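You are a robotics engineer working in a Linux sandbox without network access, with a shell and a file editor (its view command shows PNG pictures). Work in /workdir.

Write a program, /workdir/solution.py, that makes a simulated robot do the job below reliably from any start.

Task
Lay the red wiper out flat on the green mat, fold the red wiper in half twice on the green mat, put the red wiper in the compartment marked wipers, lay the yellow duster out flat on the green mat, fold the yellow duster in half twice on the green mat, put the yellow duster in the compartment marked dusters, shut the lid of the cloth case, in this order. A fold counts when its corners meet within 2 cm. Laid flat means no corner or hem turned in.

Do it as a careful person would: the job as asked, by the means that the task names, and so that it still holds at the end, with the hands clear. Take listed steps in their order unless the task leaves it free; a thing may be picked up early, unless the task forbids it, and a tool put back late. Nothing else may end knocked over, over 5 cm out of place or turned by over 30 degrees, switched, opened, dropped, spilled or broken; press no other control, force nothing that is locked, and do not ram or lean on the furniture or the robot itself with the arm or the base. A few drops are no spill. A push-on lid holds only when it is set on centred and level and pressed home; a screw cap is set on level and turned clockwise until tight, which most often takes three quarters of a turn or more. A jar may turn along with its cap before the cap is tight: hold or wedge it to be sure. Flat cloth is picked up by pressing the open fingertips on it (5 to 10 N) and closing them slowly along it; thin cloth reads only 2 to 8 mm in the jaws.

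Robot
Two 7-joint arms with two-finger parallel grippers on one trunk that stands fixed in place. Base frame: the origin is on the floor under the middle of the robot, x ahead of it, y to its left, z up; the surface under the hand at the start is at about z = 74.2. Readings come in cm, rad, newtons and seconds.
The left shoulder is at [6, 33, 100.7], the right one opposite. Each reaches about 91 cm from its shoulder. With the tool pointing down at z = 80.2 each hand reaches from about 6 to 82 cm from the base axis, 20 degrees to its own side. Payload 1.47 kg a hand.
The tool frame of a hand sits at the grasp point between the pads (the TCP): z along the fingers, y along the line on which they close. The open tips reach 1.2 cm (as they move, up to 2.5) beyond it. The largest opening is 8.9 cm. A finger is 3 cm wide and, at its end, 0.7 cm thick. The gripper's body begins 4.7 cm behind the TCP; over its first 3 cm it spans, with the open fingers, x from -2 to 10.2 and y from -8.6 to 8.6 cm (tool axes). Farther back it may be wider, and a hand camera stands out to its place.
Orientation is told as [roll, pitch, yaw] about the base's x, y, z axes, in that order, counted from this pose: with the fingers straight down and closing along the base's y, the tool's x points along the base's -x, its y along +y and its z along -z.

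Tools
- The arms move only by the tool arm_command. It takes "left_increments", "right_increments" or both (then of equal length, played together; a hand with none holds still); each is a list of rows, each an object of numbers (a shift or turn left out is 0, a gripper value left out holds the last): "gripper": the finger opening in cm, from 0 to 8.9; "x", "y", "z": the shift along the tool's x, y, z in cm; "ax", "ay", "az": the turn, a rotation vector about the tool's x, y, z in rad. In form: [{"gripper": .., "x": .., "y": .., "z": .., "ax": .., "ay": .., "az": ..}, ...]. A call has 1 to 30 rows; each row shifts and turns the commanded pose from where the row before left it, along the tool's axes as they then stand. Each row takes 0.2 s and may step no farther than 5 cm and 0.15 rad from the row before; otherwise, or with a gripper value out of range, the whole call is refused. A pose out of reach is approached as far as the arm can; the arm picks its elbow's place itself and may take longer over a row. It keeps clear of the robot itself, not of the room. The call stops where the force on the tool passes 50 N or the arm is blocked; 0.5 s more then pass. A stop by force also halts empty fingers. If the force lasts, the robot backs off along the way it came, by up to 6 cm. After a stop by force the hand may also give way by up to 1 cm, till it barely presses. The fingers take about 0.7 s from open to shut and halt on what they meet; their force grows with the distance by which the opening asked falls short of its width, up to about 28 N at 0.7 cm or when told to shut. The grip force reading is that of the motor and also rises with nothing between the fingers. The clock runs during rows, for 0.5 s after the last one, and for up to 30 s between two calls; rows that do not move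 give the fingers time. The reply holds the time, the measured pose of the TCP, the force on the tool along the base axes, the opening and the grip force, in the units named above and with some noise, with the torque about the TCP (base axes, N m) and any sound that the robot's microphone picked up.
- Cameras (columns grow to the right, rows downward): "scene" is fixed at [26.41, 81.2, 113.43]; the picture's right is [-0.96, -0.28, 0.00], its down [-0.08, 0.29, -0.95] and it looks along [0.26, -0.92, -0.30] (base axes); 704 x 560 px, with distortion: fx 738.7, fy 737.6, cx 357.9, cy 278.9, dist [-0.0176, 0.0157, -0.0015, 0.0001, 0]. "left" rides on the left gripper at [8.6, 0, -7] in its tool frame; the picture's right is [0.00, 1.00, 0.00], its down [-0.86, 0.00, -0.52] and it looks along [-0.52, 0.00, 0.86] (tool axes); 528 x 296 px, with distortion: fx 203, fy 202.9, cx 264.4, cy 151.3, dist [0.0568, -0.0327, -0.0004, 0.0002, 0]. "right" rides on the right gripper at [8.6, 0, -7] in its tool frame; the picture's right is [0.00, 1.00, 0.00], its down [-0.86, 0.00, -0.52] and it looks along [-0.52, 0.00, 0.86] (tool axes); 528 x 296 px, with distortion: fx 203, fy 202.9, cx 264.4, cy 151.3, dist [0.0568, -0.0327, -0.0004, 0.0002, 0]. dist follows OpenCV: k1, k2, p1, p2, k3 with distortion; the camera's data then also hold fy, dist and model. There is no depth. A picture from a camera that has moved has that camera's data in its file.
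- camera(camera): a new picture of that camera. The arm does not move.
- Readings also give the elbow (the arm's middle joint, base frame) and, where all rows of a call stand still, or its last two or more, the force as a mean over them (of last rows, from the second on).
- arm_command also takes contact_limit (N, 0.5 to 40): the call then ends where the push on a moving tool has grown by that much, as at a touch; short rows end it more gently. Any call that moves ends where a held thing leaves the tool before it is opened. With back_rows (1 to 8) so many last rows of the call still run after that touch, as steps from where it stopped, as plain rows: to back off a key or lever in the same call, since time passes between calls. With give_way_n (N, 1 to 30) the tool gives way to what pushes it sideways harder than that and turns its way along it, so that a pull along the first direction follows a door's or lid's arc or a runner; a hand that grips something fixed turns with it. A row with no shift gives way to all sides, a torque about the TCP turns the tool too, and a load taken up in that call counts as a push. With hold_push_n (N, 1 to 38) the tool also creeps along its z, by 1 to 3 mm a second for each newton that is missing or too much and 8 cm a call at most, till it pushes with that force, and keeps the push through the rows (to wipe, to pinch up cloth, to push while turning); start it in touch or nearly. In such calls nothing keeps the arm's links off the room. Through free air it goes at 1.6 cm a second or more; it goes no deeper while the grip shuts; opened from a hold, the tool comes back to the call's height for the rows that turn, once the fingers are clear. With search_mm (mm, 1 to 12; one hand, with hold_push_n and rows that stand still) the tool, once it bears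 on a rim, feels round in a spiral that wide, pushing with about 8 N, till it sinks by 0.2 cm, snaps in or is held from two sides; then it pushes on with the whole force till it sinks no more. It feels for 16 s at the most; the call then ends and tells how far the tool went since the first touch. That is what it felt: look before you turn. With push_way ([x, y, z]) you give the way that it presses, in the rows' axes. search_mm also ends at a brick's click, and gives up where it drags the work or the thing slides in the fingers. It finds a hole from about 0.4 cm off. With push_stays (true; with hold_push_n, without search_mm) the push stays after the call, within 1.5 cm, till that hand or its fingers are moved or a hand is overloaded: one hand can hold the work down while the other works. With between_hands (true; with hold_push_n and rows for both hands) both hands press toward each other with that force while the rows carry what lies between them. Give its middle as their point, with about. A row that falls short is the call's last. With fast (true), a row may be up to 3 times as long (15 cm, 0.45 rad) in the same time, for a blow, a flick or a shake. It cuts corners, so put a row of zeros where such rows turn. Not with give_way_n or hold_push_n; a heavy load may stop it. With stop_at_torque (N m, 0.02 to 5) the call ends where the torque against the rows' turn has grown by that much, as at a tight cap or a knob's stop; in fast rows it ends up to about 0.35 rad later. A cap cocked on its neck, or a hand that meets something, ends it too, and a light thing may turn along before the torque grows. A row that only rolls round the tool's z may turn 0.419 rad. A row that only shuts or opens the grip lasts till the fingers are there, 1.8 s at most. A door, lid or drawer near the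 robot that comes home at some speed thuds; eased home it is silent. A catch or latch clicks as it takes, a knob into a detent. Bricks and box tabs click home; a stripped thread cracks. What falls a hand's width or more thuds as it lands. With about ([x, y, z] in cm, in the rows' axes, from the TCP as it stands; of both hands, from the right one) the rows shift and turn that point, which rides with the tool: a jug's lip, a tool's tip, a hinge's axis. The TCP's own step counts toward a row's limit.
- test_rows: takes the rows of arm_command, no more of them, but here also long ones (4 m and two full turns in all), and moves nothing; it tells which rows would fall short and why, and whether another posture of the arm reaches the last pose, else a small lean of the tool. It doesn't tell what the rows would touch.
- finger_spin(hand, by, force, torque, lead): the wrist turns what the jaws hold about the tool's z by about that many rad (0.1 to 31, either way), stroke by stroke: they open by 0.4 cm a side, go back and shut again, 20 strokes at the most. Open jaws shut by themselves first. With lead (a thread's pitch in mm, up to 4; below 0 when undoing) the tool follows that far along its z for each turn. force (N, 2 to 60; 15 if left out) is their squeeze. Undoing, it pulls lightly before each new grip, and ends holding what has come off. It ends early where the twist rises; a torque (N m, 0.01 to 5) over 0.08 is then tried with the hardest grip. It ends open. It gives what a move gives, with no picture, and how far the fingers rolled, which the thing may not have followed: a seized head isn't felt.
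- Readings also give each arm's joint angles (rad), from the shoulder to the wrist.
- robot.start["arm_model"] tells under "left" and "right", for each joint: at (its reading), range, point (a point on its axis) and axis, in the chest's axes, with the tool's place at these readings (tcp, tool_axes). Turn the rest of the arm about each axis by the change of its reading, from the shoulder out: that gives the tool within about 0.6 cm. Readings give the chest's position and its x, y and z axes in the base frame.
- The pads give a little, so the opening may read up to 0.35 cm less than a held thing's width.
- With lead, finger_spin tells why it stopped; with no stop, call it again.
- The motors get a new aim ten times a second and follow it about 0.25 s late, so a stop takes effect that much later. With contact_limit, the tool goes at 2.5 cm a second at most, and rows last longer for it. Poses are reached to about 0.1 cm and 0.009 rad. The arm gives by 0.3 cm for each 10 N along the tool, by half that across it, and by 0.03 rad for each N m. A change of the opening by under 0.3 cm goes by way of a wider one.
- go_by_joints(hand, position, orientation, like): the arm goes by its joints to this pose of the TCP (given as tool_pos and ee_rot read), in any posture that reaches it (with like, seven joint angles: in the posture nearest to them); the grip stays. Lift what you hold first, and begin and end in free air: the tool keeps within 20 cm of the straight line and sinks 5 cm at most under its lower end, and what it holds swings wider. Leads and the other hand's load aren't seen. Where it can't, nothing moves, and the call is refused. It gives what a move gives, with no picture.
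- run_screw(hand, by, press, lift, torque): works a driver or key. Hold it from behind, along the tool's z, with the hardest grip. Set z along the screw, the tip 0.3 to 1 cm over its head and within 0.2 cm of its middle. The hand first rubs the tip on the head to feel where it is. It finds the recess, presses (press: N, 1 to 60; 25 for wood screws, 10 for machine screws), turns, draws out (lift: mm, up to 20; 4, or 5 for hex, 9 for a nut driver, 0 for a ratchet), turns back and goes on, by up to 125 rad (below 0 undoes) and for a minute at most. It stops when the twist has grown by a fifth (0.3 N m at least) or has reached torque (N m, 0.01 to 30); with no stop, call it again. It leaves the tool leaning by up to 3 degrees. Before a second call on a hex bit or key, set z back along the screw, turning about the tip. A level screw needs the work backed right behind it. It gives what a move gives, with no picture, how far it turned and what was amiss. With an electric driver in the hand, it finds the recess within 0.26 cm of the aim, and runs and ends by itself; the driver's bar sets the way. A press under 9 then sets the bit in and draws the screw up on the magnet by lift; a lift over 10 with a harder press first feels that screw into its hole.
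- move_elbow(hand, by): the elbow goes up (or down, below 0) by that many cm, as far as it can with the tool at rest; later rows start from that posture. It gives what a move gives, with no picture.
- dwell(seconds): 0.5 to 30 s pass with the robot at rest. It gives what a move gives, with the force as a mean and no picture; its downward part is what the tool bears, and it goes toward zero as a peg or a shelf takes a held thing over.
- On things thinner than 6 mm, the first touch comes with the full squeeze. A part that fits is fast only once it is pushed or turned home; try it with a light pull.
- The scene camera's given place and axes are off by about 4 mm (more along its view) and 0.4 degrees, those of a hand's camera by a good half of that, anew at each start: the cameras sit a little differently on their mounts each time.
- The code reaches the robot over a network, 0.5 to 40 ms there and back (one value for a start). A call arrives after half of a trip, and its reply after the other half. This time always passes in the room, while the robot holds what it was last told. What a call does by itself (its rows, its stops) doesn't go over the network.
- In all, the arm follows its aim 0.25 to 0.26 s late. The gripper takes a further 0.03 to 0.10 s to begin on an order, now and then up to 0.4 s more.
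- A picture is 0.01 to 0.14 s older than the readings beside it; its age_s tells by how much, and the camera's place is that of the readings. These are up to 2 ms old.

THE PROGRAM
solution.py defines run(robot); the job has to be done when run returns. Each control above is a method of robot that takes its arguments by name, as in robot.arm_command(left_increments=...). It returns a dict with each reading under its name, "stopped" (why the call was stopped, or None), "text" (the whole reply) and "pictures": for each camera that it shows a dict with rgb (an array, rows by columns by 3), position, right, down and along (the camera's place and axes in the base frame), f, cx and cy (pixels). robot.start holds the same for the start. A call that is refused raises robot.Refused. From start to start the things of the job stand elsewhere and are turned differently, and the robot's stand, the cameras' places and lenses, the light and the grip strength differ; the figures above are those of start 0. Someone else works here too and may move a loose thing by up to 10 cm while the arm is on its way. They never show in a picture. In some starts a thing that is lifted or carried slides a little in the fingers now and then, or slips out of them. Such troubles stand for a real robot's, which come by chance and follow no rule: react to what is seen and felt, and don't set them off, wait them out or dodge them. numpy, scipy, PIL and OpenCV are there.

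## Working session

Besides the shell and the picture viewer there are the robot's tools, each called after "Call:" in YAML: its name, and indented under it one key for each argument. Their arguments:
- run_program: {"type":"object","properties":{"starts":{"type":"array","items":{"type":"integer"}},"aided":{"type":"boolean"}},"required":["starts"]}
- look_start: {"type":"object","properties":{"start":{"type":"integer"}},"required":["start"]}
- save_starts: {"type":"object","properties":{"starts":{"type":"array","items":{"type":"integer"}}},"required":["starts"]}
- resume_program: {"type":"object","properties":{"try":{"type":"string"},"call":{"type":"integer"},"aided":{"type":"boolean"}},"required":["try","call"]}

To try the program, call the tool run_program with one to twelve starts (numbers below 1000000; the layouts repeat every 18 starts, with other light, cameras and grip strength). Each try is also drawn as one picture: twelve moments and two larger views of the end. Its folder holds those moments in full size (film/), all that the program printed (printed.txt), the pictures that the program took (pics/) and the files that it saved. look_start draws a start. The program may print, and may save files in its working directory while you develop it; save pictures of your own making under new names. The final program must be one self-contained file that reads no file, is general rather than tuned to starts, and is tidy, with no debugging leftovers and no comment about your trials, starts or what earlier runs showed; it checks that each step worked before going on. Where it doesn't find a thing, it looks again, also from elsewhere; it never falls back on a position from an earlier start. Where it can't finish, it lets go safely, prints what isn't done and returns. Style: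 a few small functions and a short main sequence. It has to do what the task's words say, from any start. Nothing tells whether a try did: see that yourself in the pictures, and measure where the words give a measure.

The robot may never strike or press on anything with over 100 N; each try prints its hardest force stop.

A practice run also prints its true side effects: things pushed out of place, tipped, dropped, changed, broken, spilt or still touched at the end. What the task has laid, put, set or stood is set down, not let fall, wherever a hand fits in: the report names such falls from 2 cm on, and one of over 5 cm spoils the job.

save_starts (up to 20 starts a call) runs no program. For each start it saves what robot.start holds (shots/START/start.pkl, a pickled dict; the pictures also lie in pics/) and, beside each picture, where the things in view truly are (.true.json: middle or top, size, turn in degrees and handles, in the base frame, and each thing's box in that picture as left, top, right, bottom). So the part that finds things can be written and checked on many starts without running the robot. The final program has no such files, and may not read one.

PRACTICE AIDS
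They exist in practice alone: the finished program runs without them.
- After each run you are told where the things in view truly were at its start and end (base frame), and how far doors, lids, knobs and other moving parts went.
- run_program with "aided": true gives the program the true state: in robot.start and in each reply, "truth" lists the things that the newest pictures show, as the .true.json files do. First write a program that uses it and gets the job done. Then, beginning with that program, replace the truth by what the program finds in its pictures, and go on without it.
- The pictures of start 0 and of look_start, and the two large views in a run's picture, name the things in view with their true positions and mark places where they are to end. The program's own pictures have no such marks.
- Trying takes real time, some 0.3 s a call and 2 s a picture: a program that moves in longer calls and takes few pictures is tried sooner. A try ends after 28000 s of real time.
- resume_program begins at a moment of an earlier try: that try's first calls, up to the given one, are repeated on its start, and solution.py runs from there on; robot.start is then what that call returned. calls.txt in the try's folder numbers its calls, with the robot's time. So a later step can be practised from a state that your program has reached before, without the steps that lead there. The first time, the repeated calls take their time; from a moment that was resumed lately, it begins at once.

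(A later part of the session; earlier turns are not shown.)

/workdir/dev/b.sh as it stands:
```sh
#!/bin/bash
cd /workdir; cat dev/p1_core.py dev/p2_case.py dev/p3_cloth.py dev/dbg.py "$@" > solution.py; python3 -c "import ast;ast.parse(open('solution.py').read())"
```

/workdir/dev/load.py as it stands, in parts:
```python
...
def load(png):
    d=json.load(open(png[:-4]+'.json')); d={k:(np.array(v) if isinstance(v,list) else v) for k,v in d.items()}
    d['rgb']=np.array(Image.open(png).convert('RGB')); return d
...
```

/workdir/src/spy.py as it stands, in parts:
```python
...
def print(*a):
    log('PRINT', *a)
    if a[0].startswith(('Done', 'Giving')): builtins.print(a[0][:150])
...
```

View /workdir/dev/m.png

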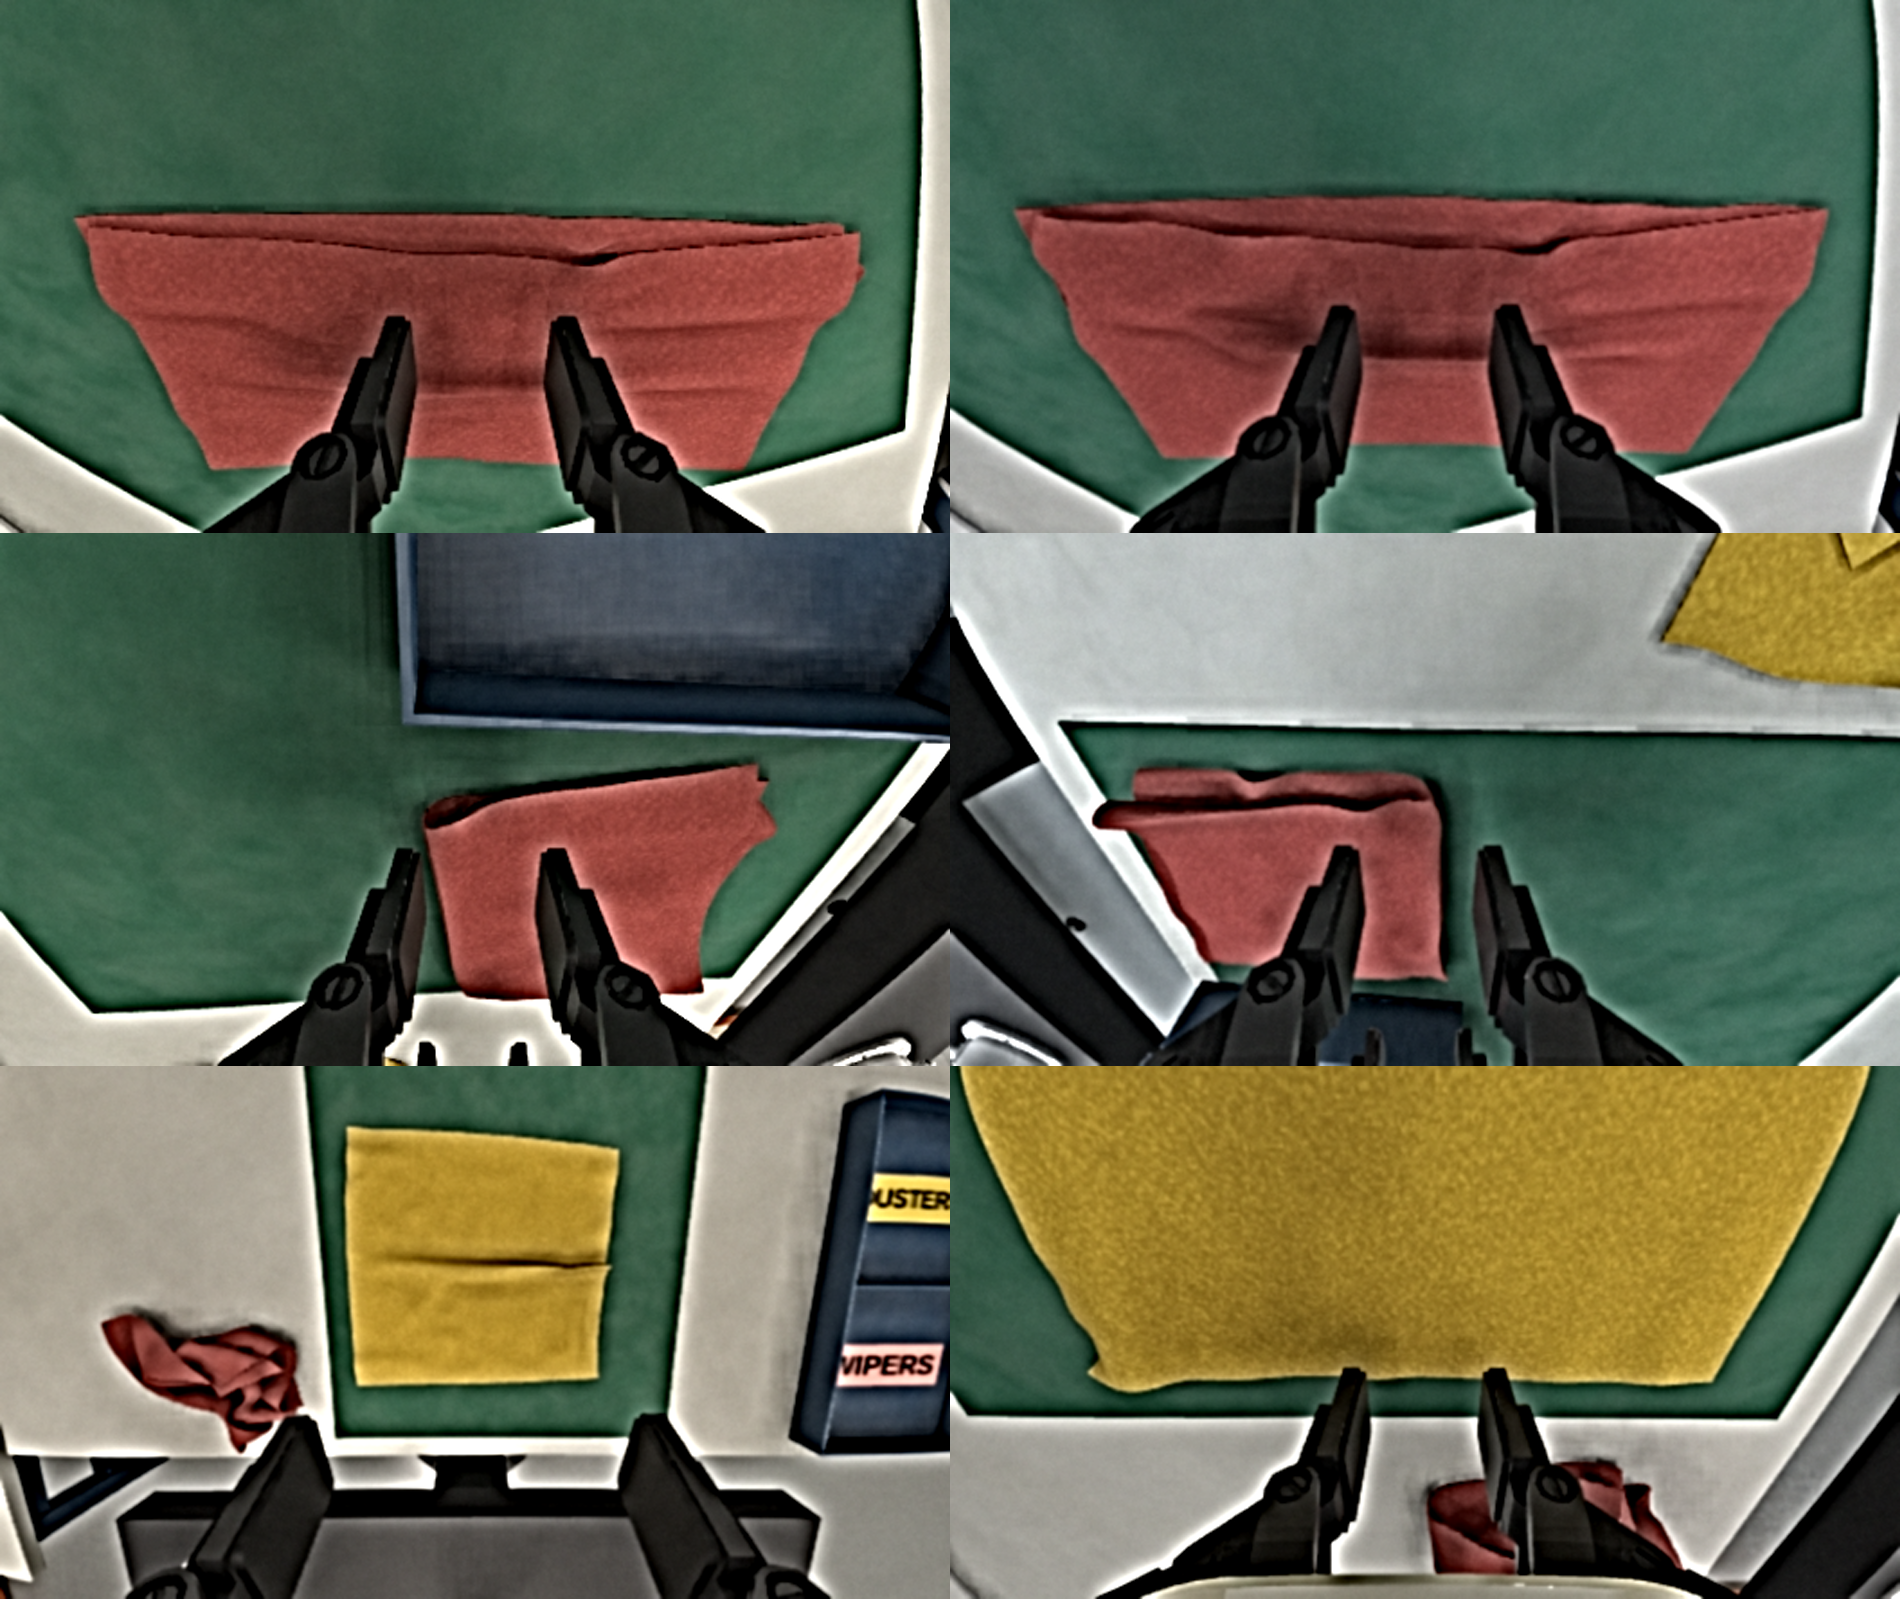

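```bash
cd /workdir; for s in 1 4 6 7 9 11; do echo "--- $s"; sed -n '/>> fold_first/,/>> fold_second/p' runs/022_start$s/log.txt | grep -v "true_up\|pic" | sed 's/ real=[0-9]*//; s/ j7=[-0-9.]*//g;s/ t=[0-9.]*//g' | sed -n '3p;5,10p' | cut -c1-170; done; for s in 6 7 9; do echo "--- $s";  sed -n '/>> fold_second/,/>> carry_case/p' runs/022_start$s/log.txt | grep -v "true_up\|pic" | sed 's/ real=[0-9]*//; s/ f=\[[^]]*\]//g; s/ j7=[-0-9.]*//g;s/ t=[0-9.]*//g' | awk '/bared_width [12]/{c=1} c' | tail -24 | head -19 | tr '\n' '|'; echo; done
```

```text
--- 1
== find_cloth area=855 whole=True mid=[51.32, -5.3] size=[29.0, 29.19] flaw=0.80
== find_edge [[51.3, 8.88], [-1.0, 0.01], 26.9]
== find_edge [[51.15, -20.9], [1.0, -0.01], 28.4]
#111 l:[50.85, 6.92, 76.96] f=[-0.5, 0.1, -0.4] w=3.99 r:[50.63, -19.04, 76.97] f=[-0.4, 0.3, -0.1] w=3.99 
#112 l:[50.86, 6.79, 76.85] f=[-2.3, 0.4, 6.6] w=0.86 r:[50.7, -18.96, 76.84] f=[-0.9, -0.6, 5.9] w=0.31 
#113 l:[50.72, 6.91, 78.85] f=[0.0, 0.8, -0.6] w=0.16 r:[50.51, -18.98, 78.93] f=[-0.1, 0.3, 0.1] w=0.23 
>> fold_down
--- 4
== find_cloth area=879 whole=True mid=[50.57, -5.59] size=[29.51, 29.45] flaw=0.98
== find_edge [[50.86, 9.6], [-1.0, 0.0], 30.8]
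== find_edge [[50.88, -20.5], [1.0, 0.01], 29.6]
#117 l:[50.44, 7.63, 77.05] f=[0.7, -0.2, -0.4] w=4.07 r:[50.35, -18.57, 77.03] f=[0.0, -0.4, 0.2] w=4.0 
#118 l:[50.61, 7.49, 76.84] f=[0.7, -0.5, 5.5] w=0.29 r:[50.42, -18.48, 76.84] f=[-1.2, -0.7, 8.7] w=0.27 
#119 l:[50.4, 7.65, 78.93] f=[0.5, 0.1, 0.4] w=0.29 r:[50.28, -18.48, 79.03] f=[-0.4, 0.1, -0.9] w=0.27 
>> fold_down
--- 6
== find_cloth area=864 whole=True mid=[55.0, -10.41] size=[29.09, 29.3] flaw=0.83
== find_edge [[55.18, 4.26], [-1.0, 0.01], 29.9]
== find_edge [[53.96, -25.63], [1.0, -0.02], 29.7]
#92 l:[54.75, 2.23, 77.09] f=[0.4, 0.9, 1.2] w=3.96 r:[53.48, -23.37, 76.97] f=[-0.3, -0.2, 0.7] w=4.0 
#93 l:[54.87, 2.11, 76.83] f=[0.4, 0.5, 8.0] w=0.25 r:[53.6, -23.25, 76.83] f=[-1.2, -0.1, 7.1] w=0.32 
#94 l:[54.73, 2.23, 78.83] f=[-0.5, 0.3, -0.1] w=0.25 r:[53.56, -23.24, 78.86] f=[-0.9, -0.1, 0.7] w=0.29 
>> fold_down
--- 7
== find_cloth area=864 whole=True mid=[50.69, -2.71] size=[29.28, 29.08] flaw=0.98
== find_edge [[51.01, 12.01], [-1.0, 0.01], 29.3]
== find_edge [[49.82, -17.6], [1.0, -0.02], 29.4]
#91 l:[50.46, 10.05, 77.04] f=[-0.7, -0.3, -0.3] w=3.96 r:[49.32, -15.59, 77.14] f=[-1.1, 0.2, -0.3] w=3.97 
#92 l:[50.51, 10.01, 76.83] f=[-0.3, 0.3, 8.3] w=0.26 r:[49.42, -15.54, 76.84] f=[0.7, 0.1, 5.6] w=0.26 
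#93 l:[50.46, 10.23, 78.98] f=[-0.3, -0.8, -0.6] w=0.26 r:[49.34, -15.7, 79.07] f=[0.0, 0.1, 0.6] w=0.23 
>> fold_down
--- 9
== find_cloth area=846 whole=True mid=[58.07, -11.22] size=[28.82, 28.98] flaw=0.97
== find_edge [[57.93, 3.52], [-1.0, -0.0], 29.8]
== find_edge [[58.74, -26.29], [1.0, 0.03], 28.6]
#200 l:[57.5, 1.53, 77.06] f=[1.1, -0.1, -0.5] w=3.96 r:[58.0, -24.3, 77.01] f=[0.2, 0.7, 0.3] w=4.0 
#201 l:[57.66, 1.4, 76.82] f=[-0.1, 0.3, 6.6] w=0.27 r:[58.27, -24.32, 76.82] f=[1.0, 1.1, 6.7] w=0.3 
#202 l:[57.48, 1.58, 78.7] f=[0.8, 0.9, -0.8] w=0.27 r:[58.09, -24.31, 78.81] f=[-0.6, -0.5, -1.1] w=0.3 
>> fold_down
--- 11
== find_cloth area=878 whole=True mid=[49.2, -0.71] size=[29.44, 29.59] flaw=0.87
== find_edge [[49.41, 14.02], [-1.0, -0.0], 29.5]
== find_edge [[49.08, -15.63], [1.0, -0.02], 30.5]
#92 l:[48.86, 12.08, 76.94] f=[0.5, 1.0, -0.6] w=4.0 r:[48.56, -13.64, 77.1] f=[0.4, 0.4, -0.1] w=3.95 
#93 l:[49.01, 12.03, 76.79] f=[-2.4, -0.3, 8.2] w=0.01 r:[48.77, -13.46, 76.88] f=[0.0, -0.1, 6.3] w=0.24 
#94 l:[48.89, 12.05, 77.69] f=[-0.3, -0.2, 0.3] w=0.01 r:[48.6, -13.64, 77.74] f=[0.4, 0.2, -0.9] w=0.23 stopped in row 3 (left hand): the held thing left the tool; the c
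PRINT fold_first: a move was stopped (stopped in row 3 (left hand): the held thing left the tool; the commanded pose is now the measured one); trying again
--- 6
#109 l:[58.82, -3.54, 81.0] w=4.39 |== find_edge [[59.37, -2.71], [-0.85, 0.52], 29.4]|#111 l:[58.7, -2.89, 76.86] w=4.39 r:[50.93, -15.71, 77.2] w=4.43 |#112 l:[58.98, -3.05, 76.88] w=0.7 r:[51.22, -15.59, 76.8] w=0.26 |#113 r:[51.02, -15.73, 76.88] w=0.23 |#114 r:[50.97, -15.76, 76.84] w=3.97 |#115 r:[52.04, -13.94, 77.96] w=3.97 |#116 r:[52.05, -14.15, 77.23] w=3.97 |#117 r:[51.27, -15.82, 76.86] w=3.97 |#118 r:[51.5, -14.97, 77.26] w=3.97 |#119 l:[58.97, -3.05, 76.88] w=0.7 r:[51.49, -14.98, 77.28] w=0.34 |#120 l:[58.8, -3.03, 78.47] w=0.24 r:[51.52, -14.91, 79.38] w=0.34 |>> fold_down|#121 l:[35.96, 4.73, 93.45] w=0.24 r:[36.12, -9.56, 93.38] w=0.34 |#122 l:[52.01, 4.87, 77.65] w=0.35 r:[51.98, -9.0, 77.41] w=0.34 |#123 l:[51.93, 4.9, 77.55] w=2.03 r:[51.92, -9.02, 77.25] w=1.97 |#124 l:[54.98, 4.53, 87.85] w=2.03 r:[55.14, -9.51, 87.87] w=1.97 |>> stow|#125 l:[37.99, 42.1, 110.12] w=2.03 r:[41.67, -2.29, 90.6] w=1.97 |
--- 7
#113 l:[53.44, 2.31, 80.65] w=4.37 |== find_edge [[53.35, 3.55], [-0.83, 0.56], 29.2]|#115 l:[53.54, 2.77, 77.07] w=4.37 r:[45.15, -9.34, 77.09] w=4.35 |#116 l:[53.53, 2.75, 76.87] w=0.64 r:[45.14, -9.14, 76.84] w=0.38 |#117 r:[45.18, -9.46, 76.96] w=0.31 |#118 r:[45.11, -9.53, 76.93] w=4.01 |#119 r:[46.04, -7.89, 77.83] w=4.01 |#120 r:[46.04, -7.56, 77.24] w=4.01 |#121 r:[45.15, -9.42, 76.82] w=4.01 |#122 r:[45.4, -8.61, 77.22] w=4.01 |#123 l:[53.54, 2.69, 76.85] w=0.22 r:[45.49, -8.66, 77.23] w=0.35 |#124 l:[53.47, 2.78, 78.94] w=0.22 r:[45.48, -8.75, 79.5] w=0.35 |>> fold_down|#125 l:[59.09, 14.62, 93.16] w=0.22 r:[59.12, 0.68, 93.08] w=0.35 |#126 l:[43.03, 14.79, 77.74] w=0.22 r:[43.09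, 0.51, 77.6] w=0.35 |#127 l:[43.03, 14.76, 77.88] w=2.01 r:[43.09, 0.48, 77.58] w=1.97 |#128 l:[39.86, 14.56, 87.5] w=2.01 r:[39.92, 0.63, 87.79] w=1.97 |>> stow|#129 l:[38.19, 42.16, 110.03] w=2.01 r:[41.91, 7.67, 90.62] w=1.97 |
--- 9
#217 l:[58.91, -4.04, 80.63] w=4.36 |== find_edge [[58.55, -2.65], [-0.86, 0.51], 30.8]|#219 l:[58.75, -3.54, 77.1] w=4.36 r:[51.63, -16.7, 77.18] w=4.35 |#220 l:[58.91, -3.71, 76.9] w=0.76 r:[51.72, -16.53, 76.83] w=0.25 |#221 r:[51.45, -16.72, 76.87] w=0.25 |#222 r:[51.33, -16.79, 76.88] w=3.96 |#223 r:[52.47, -15.08, 77.83] w=3.96 |#224 r:[52.51, -15.11, 77.26] w=3.96 |#225 r:[51.71, -16.6, 76.85] w=3.96 |#226 r:[51.96, -15.69, 77.24] w=3.96 |#227 l:[58.93, -3.73, 76.9] w=0.76 r:[52.18, -15.73, 77.49] w=0.39 |#228 l:[58.75, -3.59, 78.72] w=0.2 r:[52.05, -15.75, 79.14] w=0.38 |>> fold_down|#229 l:[58.99, 4.19, 93.25] w=0.2 r:[58.97, -9.63, 93.16] w=0.38 |#230 l:[43.14, 4.33, 77.54] w=0.2 r:[43.2, -9.38, 77.77] w=0.41 |#231 l:[43.11, 4.34, 77.55] w=2.0 r:[43.28, -9.34, 77.95] w=2.0 |#232 l:[39.99, 4.3, 87.7] w=2.0 r:[39.93, -9.8, 87.43] w=2.0 |>> stow|#233 l:[38.13, 42.02, 110.18] w=2.0 r:[41.79, -2.66, 90.6] w=2.0 |
```

```bash
cd /workdir; python3 - <<'EOF'
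import pickle
s=pickle.load(open('shots/0/start.pkl','rb'))
for h in ('left','right'):
    m=s['arm_model'][h]
    print(h)
    for k,v in (m.items() if isinstance(m,dict) else enumerate(m)):
        if isinstance(v,list) and isinstance(v[0],dict):
            for j in v: print('  ',j)
        else: print('  ',k,v)
EOF
grep -h -o "row [0-9]*: [a-z][^;]*;" runs/022_start*/log.txt | sed 's/row [0-9]*: //' | sort | uniq -c; grep -h "joint [0-9].* at its end" runs/022_start*/log.txt | sed 's/ f=\[[^]]*\]//g; s/ real=[0-9]*//; s/out of reach, approached as far as the arm can//' | cut -c1-230 | head -30
```

```text
left
   at [0.91909, -0.36826, -0.45728, 2.02179, -0.16074, 1.45473, -2.63405]
   range [[-3.05433, 3.05433], [-2.02458, 2.05949], [-3.05433, 3.05433], [-0.05236, 3.15905], [-3.05433, 3.05433], [-1.65806, 3.10669], [-3.05433, 3.05433]]
   point [[6.0, 33.0, 0.0], [6.0, 33.0, 0.0], [-0.4, 41.39, 27.34], [4.11, 39.3, 29.03], [35.22, 23.42, 32.66], [35.22, 23.42, 32.66], [41.86, 19.73, 22.96]]
   axis [[0.0, 0.0, -1.0], [0.795, 0.6066, 0.0], [0.2184, -0.2862, -0.9329], [0.4634, 0.8718, -0.159], [-0.8681, 0.4826, 0.1159], [0.4859, 0.874, 0.0], [0.0, 0.0, 1.0]]
   slides [False, False, False, False, False, False, False]
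   tcp [41.86, 19.73, 7.98]
   tool_axes [[-1.0, -0.0001, 0.0], [-0.0001, 1.0, 0.0], [0.0, 0.0, -1.0]]
right
   at [0.93811, -0.17436, -0.43302, 2.07991, -0.07749, 1.22103, -2.60403]
   range [[-3.05433, 3.05433], [-2.02458, 2.05949], [-3.05433, 3.05433], [-0.05236, 3.15905], [-3.05433, 3.05433], [-1.65806, 3.10669], [-3.05433, 3.05433]]
   point [[6.0, -33.0, 0.0], [6.0, -33.0, 0.0], [2.99, -37.1, 28.86], [7.55, -34.62, 29.68], [37.77, -17.3, 25.21], [37.77, -17.3, 25.21], [44.3, -13.41, 15.51]]
   axis [[0.0, 0.0, 1.0], [-0.8065, 0.5912, 0.0], [-0.1026, -0.1399, 0.9848], [-0.4877, 0.87, 0.0728], [0.807, 0.4811, -0.3425], [-0.512, 0.859, 0.0001], [0.0001, 0.0001, -1.0]]
   slides [False, False, False, False, False, False, False]
   tcp [44.3, -13.41, 0.53]
   tool_axes [[-1.0, 0.0001, -0.0001], [0.0001, 1.0, 0.0001], [0.0001, 0.0001, -1.0]]
      1 joint 1 at its end (1 is at the shoulder);
      2 joint 1, 7 at its end (1 is at the shoulder);
     15 the arm is stretched;
    152 the arm would meet the other arm;
#98 t=235.3 l:[42.82, 11.8, 109.98] w=2.0 j7=0.286 r:[65.44, -1.19, 101.21] w=1.96 j7=1.414  right hand : row 5 (row 5: joint 1 at its end (1 is at the shoulder); short by 1.8 cm and 0.017 rad)
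#157 t=359.3 l:[39.82, -6.82, 78.71] w=0.32 j7=3.068 r:[39.32, -19.49, 78.44] w=0.29 j7=1.988  left hand : row 20 (row 20: joint 1, 7 at its end (1 is at the shoulder); short by 0.8 cm and 0.0 rad)
#159 t=361.2 l:[38.71, -6.75, 78.92] w=1.99 j7=3.068 r:[37.41, -19.3, 78.93] w=1.96 j7=2.197  left hand : row 2 (row 2: joint 1, 7 at its end (1 is at the shoulder); short by 1.3 cm and 0.017 rad)
```

View /workdir/runs/022_start4/film.png

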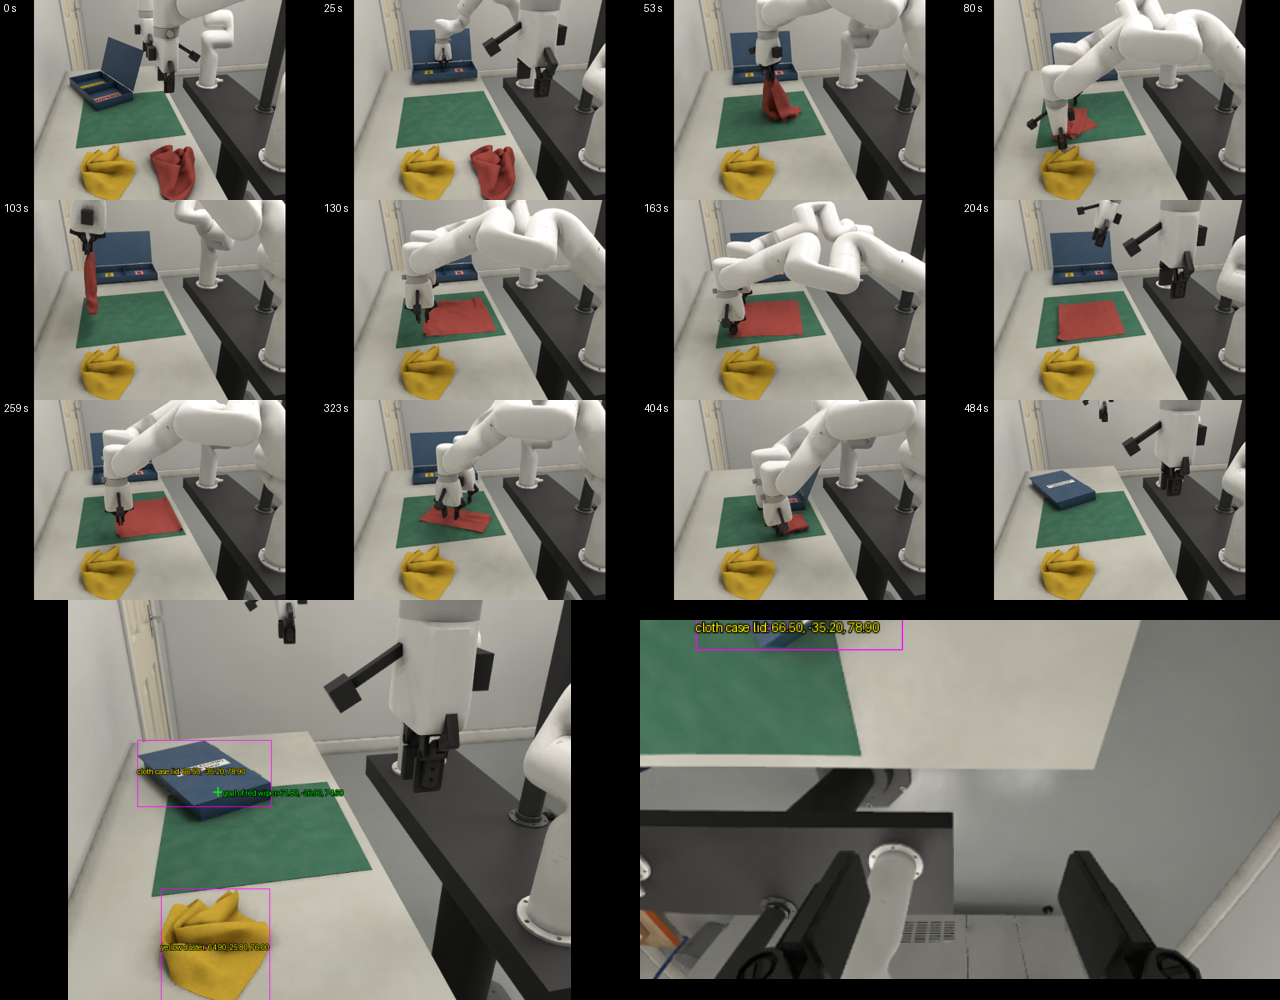

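```bash
cd /workdir; wc -l src/*; cat src/b.sh; cat src/a_core.py
```

```text
  315 src/a_core.py
    5 src/b.sh
  182 src/b_case.py
  519 src/c_cloth.py
   54 src/spy.py
 1075 total
#!/bin/bash
# b.sh final | b.sh [extra files]
cd /workdir
if [ "$1" = final ]; then cat src/a_core.py src/b_case.py src/c_cloth.py > solution.py; else cat src/a_core.py src/b_case.py src/c_cloth.py src/spy.py "$@" > solution.py; fi
python3 -c "import ast;ast.parse(open('solution.py').read())"
"""Lays out, folds and stows the red wiper and the yellow duster, and shuts the cloth case.

The case is parked beside the mat while a cloth is worked on, fetched for loading, and put back at the end.
Each fold is made by pinching the cloth's midline at both ends, letting the halves hang and laying them down.
Lengths are in cm, angles in rad, forces in N.
"""
from collections import namedtuple
from contextlib import suppress

import cv2
import numpy as np
from scipy.ndimage import gaussian_filter, gaussian_filter1d, minimum_filter1d
from scipy.optimize import minimize
from scipy.spatial.transform import Rotation
from scipy.stats import theilslopes

HANDS = ("left", "right")
SHOULDER = {"left": np.array([6.0, 33.0, 100.7]), "right": np.array([6.0, -33.0, 100.7])}
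REST = {"left": np.array([38.0, 42.0]), "right": np.array([40.0, -48.0])}
LEAST_TURN = {"left": -0.2, "right": 0.3}   # where each wrist's full circle begins, from the arm's own direction
TOOL_DOWN = np.diag([-1.0, 1.0, -1.0])
TABLE = 74.2          # height of the work surface
TIP = 2.5             # the shut fingertips reach this far beyond the TCP
LOW = TABLE + 14      # TCP height that clears cloth
CLEAR = TABLE + 34    # TCP height that clears the open lid
CELL = 0.2            # size of a cell of the table maps
ORIGIN = np.array([10.0, -95.0])
MAP_SHAPE = (500, 880)
LOOKOUTS = np.array([[64.0, -5], [64, -35], [55, 30], [45, -55], [40, -10], [50, 55]])

Corner = namedtuple("Corner", "point inward angle")
Edge = namedtuple("Edge", "middle along length")
Grasp = namedtuple("Grasp", "pose side")   # side: the sign of the tool's y toward the finger that moves, 0 for both


class Trouble(Exception):
    """A step has failed and can be tried again."""


class Spoilt(Exception):
    """The cloth has lost its shape and has to be laid out anew."""


# ---------------------------------------------------------------- geometry

def unit(v):
    return np.asarray(v, float) / max(np.linalg.norm(v), 1e-9)


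def cross(a, b):
    return a[..., 0] * b[..., 1] - a[..., 1] * b[..., 0]


def way(angle):
    return np.array([np.cos(angle), np.sin(angle)])


def leftward(v):
    return np.array([-v[1], v[0]])


def bearing(v):
    return float(np.arctan2(v[1], v[0]))


def wrapped(angle):
    return (angle + np.pi) % (2 * np.pi) - np.pi


def level(points, z):
    """Points of the table's plan, put at a height."""
    return np.concatenate([points, np.full((*points.shape[:-1], 1), z)], -1)


def pose(xy, z, heading, lean=(0.0, 0.0)):
    """A hand's pose: the TCP, the way its camera faces, and the way (and angle) its fingers lean."""
    return np.array([xy[0], xy[1], z, heading, lean[0], lean[1]], float)


def shifted(p, xy=(0.0, 0.0), z=0.0):
    return p + pose(xy, z, 0)


def axes(p):
    return (Rotation.from_rotvec([p[5], -p[4], 0]) * Rotation.from_euler("z", p[3])).as_matrix() @ TOOL_DOWN


def tips(opening):
    """How far the fingertips reach beyond the TCP."""
    return 5.5 * np.cos(np.arcsin(opening / 11 - 0.149)) - 3.0


def outward(hand, xy):
    return unit(np.asarray(xy)[:2] - SHOULDER[hand][:2])


def twist(hand, p):
    """How far the wrist is turned from the middle of its range."""
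    return p[3] - bearing(outward(hand, p)) - LEAST_TURN[hand] - np.pi


def aim(hand, xy, z, heading, lean=(0.0, 0.0)):
    """A pose with its heading counted so that it lies within the wrist's range."""
    p = pose(xy, z, heading, lean)
    p[3] += wrapped(twist(hand, p)) - twist(hand, p)
    return p


def stretch(hand, p):
    """Distance from the shoulder to the wrist; the arm spans 64.8 cm."""
    along, to_shoulder = axes(p)[:, 2], SHOULDER[hand] - p[:3]
    wrist = p[:3] - 24.7 * along + 7.6 * unit(to_shoulder - along * (to_shoulder @ along))
    return np.linalg.norm(wrist - SHOULDER[hand])


def within_reach(hand, p):
    """The pose, turned no farther than the wrist allows and leaning as little as the arm's length demands."""
    p = p.copy()
    p[3] += np.clip(twist(hand, p), -3.0, 3.0) - twist(hand, p)
    for _ in range(40):
        if stretch(hand, p) > (63.6 if p[2] < LOW else 62.5):
            p[4:] += 0.025 * outward(hand, p)
    return p


# ---------------------------------------------------------------- seeing

def to_cells(xy):
    return (np.asarray(xy) - ORIGIN) / CELL


def from_cells(cells):
    return np.asarray(cells) * CELL + ORIGIN


def opened(mask, size):
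    return cv2.morphologyEx(mask.astype(np.uint8), cv2.MORPH_OPEN, np.ones((size, size)))


class View:
    """One picture of a hand's camera, sorted into colours, with the camera's geometry."""

    def __init__(self, picture):
        self.camera = dict(picture)
        self.rgb = rgb = cv2.GaussianBlur(np.asarray(picture["rgb"], np.float32), (3, 3), 0.6) + 4
        warm, cool = np.log(rgb[..., 0] / rgb[..., 1]), np.log(rgb[..., 2] / rgb[..., 1])
        pale = (np.hypot(warm, cool) < 0.22) & (rgb.min(-1) > 110)
        if pale.sum() > 2000:
            warm, cool = warm - np.median(warm[pale]), cool - np.median(cool[pale])
        self.colour = {"red": (warm > 0.27) & (cool > -0.45) & (warm > -1.2 * cool),
                       "yellow": (cool < -0.6) & (warm > -0.25) & (warm < 0.5),
                       "green": (warm < -0.25) & (cool > -0.5) & (cool < -0.03),
                       "blue": (cool - warm > 0.18) & (cool > 0) & (warm < 0) & (rgb[..., 0] < 105),
                       "pale": (np.hypot(warm, cool) < 0.15) & (rgb.min(-1) > 80)}
        _, parts = cv2.connectedComponents(opened((rgb.max(-1) < 95) & (np.hypot(warm, cool) < 0.17), 5))
        self.fingers = np.isin(parts, parts[-3][parts[-3] > 0])
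        self.clear = cv2.dilate(self.fingers.astype(np.uint8), np.ones((9, 9))) == 0

    def pixels(self, points):
        """Where points show in the picture, and whether the lens takes them in at all."""
        c = self.camera
        d = np.asarray(points, np.float32) - np.float32(c["position"])
        depth = np.maximum(d @ np.float32(c["along"]), 0.01)
        x, y = d @ np.float32(c["right"]) / depth, d @ np.float32(c["down"]) / depth
        k1, k2, p1, p2, k3 = map(float, c["dist"])
        r2 = np.minimum(x * x + y * y, 2.4)
        bend = 1 + r2 * (k1 + r2 * (k2 + r2 * k3))
        u = c["f"] * (x * bend + 2 * p1 * x * y + p2 * (r2 + 2 * x * x)) + c["cx"]
        v = c["fy"] * (y * bend + p1 * (r2 + 2 * y * y) + 2 * p2 * x * y) + c["cy"]
        return np.stack([u, v], -1).astype(np.float32), r2 < 2.4

    def sample(self, image, points):
        """An image of this camera, read off at a grid of points in the room."""
        uv, seen = self.pixels(points)
        uv[~seen] = -9
        return cv2.remap(np.float32(image), uv, None, cv2.INTER_LINEAR)

    def from_above(self, image, z=TABLE):
        """An image of this camera, laid on the level plane at height z as a table map."""
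        return self.sample(image, level(from_cells(np.moveaxis(np.indices(MAP_SHAPE), 0, -1)), z))

    def true_up(self, p, opening):
        """Shifts the camera's place so that the two fingertips show where they are."""
        ends = p[:3] + np.array([[1.5, side * (opening / 2 + 0.35), tips(opening)] for side in (-1, 1)]) @ axes(p).T
        errors = []
        for u, v in self.pixels(ends)[0]:
            left, top = int(u) - 18, int(v) - 14
            rows, columns = np.nonzero(self.fingers[top:top + 30, left:left + 36])
            if len(rows) == 0 or not 0 < rows.min() < 24:
                return
            errors.append([left + columns[rows < rows.min() + 6].mean() - u, top + rows.min() - v])
        c = self.camera
        scale = (ends[0] - c["position"]) @ c["along"] / c["f"]
        c["position"] = c["position"] - scale * np.mean(errors, 0) @ [c["right"], c["down"]]


# ---------------------------------------------------------------- moving

def row_between(a, b, grip=None):
    frame = axes(a)
    step = [*(frame.T @ (b[:3] - a[:3])), *Rotation.from_matrix(frame.T @ axes(b)).as_rotvec()]
    row = dict(zip(("x", "y", "z", "ax", "ay", "az"), map(float, step)))
    return row if grip is None else {**row, "gripper": float(grip)}


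def resting(hand):
    return aim(hand, REST[hand], CLEAR + 2, np.pi)


class Rig:
    """The two arms, moved through poses given in the base frame."""

    def __init__(self, robot):
        self.robot = robot
        self.state = robot.start

    def where(self, hand):
        place = np.array(self.state[hand + "_tool_pos"], float)
        frame = Rotation.from_euler("xyz", self.state[hand + "_ee_rot"]).as_matrix() @ TOOL_DOWN
        lean = unit(frame[:2, 2]) * np.arccos(np.clip(-frame[2, 2], -1, 1))
        upright = Rotation.from_rotvec([-lean[1], lean[0], 0]).as_matrix() @ frame
        roll = self.state[hand + "_joint angles"][6] * (1 if hand == "left" else -1)
        rough = bearing(outward(hand, place)) + np.pi + roll
        return pose(place, place[2], rough + wrapped(bearing(-upright[:2, 0]) - rough), lean)

    def opening(self, hand):
        return self.state[hand + "_gripper_width"]

    def holds(self, hand):
        return 0.1 < self.opening(hand) < 1.6

    def command(self, rows, **options):
        """Runs rows; tells whether they ran to their end, which only an expected touch may prevent."""
        self.state = self.robot.arm_command(**{h + "_increments": r for h, r in rows.items()}, **options)
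        if self.state["stopped"] and "contact_limit" not in options:
            raise Trouble(f"a move was stopped ({self.state['stopped']})")
        return not self.state["stopped"]

    def move(self, paths, speed=23.0, grip=None, **options):
        """Moves the hands together through their lists of poses; tells whether they got to the end."""
        knots = {h: np.vstack([self.where(h)] + [within_reach(h, p) for p in path]) for h, path in paths.items()}
        legs = np.abs(np.diff(np.stack(list(knots.values())), axis=1))
        beats = np.maximum(np.linalg.norm(legs[..., :3], axis=-1) / (0.2 * speed),
                           (legs[..., 3] + np.linalg.norm(legs[..., 4:], axis=-1)) / 0.145).max(0)
        clock = np.concatenate([[0], np.cumsum(np.maximum(np.ceil(beats - 0.01), 1))])
        for first in range(0, int(clock[-1]), 30):
            ticks = np.arange(first, min(first + 30, clock[-1]) + 1)
            tracks = {h: np.stack([np.interp(ticks, clock, k) for k in knot.T], 1) for h, knot in knots.items()}
            if not self.command({h: [row_between(a, b, grip) for a, b in zip(t, t[1:])] for h, t in tracks.items()}, **options):
                return False
            for hand, track in tracks.items():
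                miss = self.where(hand) - track[-1]
                if np.linalg.norm(miss[:3]) > 1.5 or abs(miss[3]) > 0.3:
                    raise Trouble(f"the {hand} arm fell short")
        return True

    def rise(self, hands, by, speed=23.0, **options):
        return self.move({h: [shifted(self.where(h), z=by)] for h in hands}, speed, **options)

    def grip(self, hands, opening):
        self.command({h: [{"gripper": opening}] for h in hands})

    def travel(self, goals, height=LOW, grip=None):
        """Moves empty hands up to a height, across, and down to their goals."""
        paths = {}
        for hand, goal in goals.items():
            here = self.where(hand)
            top = max(here[2], goal[2], height) if np.linalg.norm(goal[:2] - here[:2]) > 3 else here[2]
            paths[hand] = [shifted(here, z=top - here[2]), shifted(goal, z=top - goal[2]), goal]
        self.move(paths, grip=grip)

    def look(self, hand):
        return View(self.robot.camera(camera=hand)["pictures"][hand])

    def look_closely(self, hand):
        view = self.look(hand)
        view.true_up(self.where(hand), self.opening(hand))
        return view

    def look_down(self, xy, distance, height=LOW):
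        """Brings the nearer hand's camera over a spot of the table and the other hand to rest; takes a picture."""
        eye, other = HANDS if xy[1] > 10 else HANDS[::-1]
        goal = aim(eye, xy - [5.7, 0], TABLE + distance - 9.5, np.pi, (0.35, 0))
        self.travel({eye: goal, other: resting(other)}, height)
        if self.opening(eye) < 8:
            self.grip([eye], 8.9)
        return self.look(eye)

    def retreat(self):
        """Sets down whatever the hands hold, lets go and takes both hands clear."""
        holders = [h for h in HANDS if self.holds(h)]
        with suppress(Trouble):
            if holders:
                self.rise(holders, min(0, TABLE + 4.2 - min(self.where(h)[2] for h in holders)), contact_limit=14)
        with suppress(Trouble):
            self.command({h: [{"gripper": max(self.opening(h), 2.5)}] for h in HANDS})
            self.rise([h for h in HANDS if self.where(h)[2] < CLEAR] or HANDS, 6)
        for hand in HANDS * 2:
            with suppress(Trouble):
                if np.linalg.norm(self.where(hand) - resting(hand)) > 2:
                    self.travel({hand: resting(hand)}, CLEAR)


def persist(rig, step, *arguments, tries=4):
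    """Does a step, and begins it again when it fails."""
    for left in reversed(range(tries)):
        try:
            return step(rig, *arguments)
        except Trouble as trouble:
            if not left:
                raise
            print(f"{step.__name__}: {trouble}; trying again")
            rig.retreat()
```

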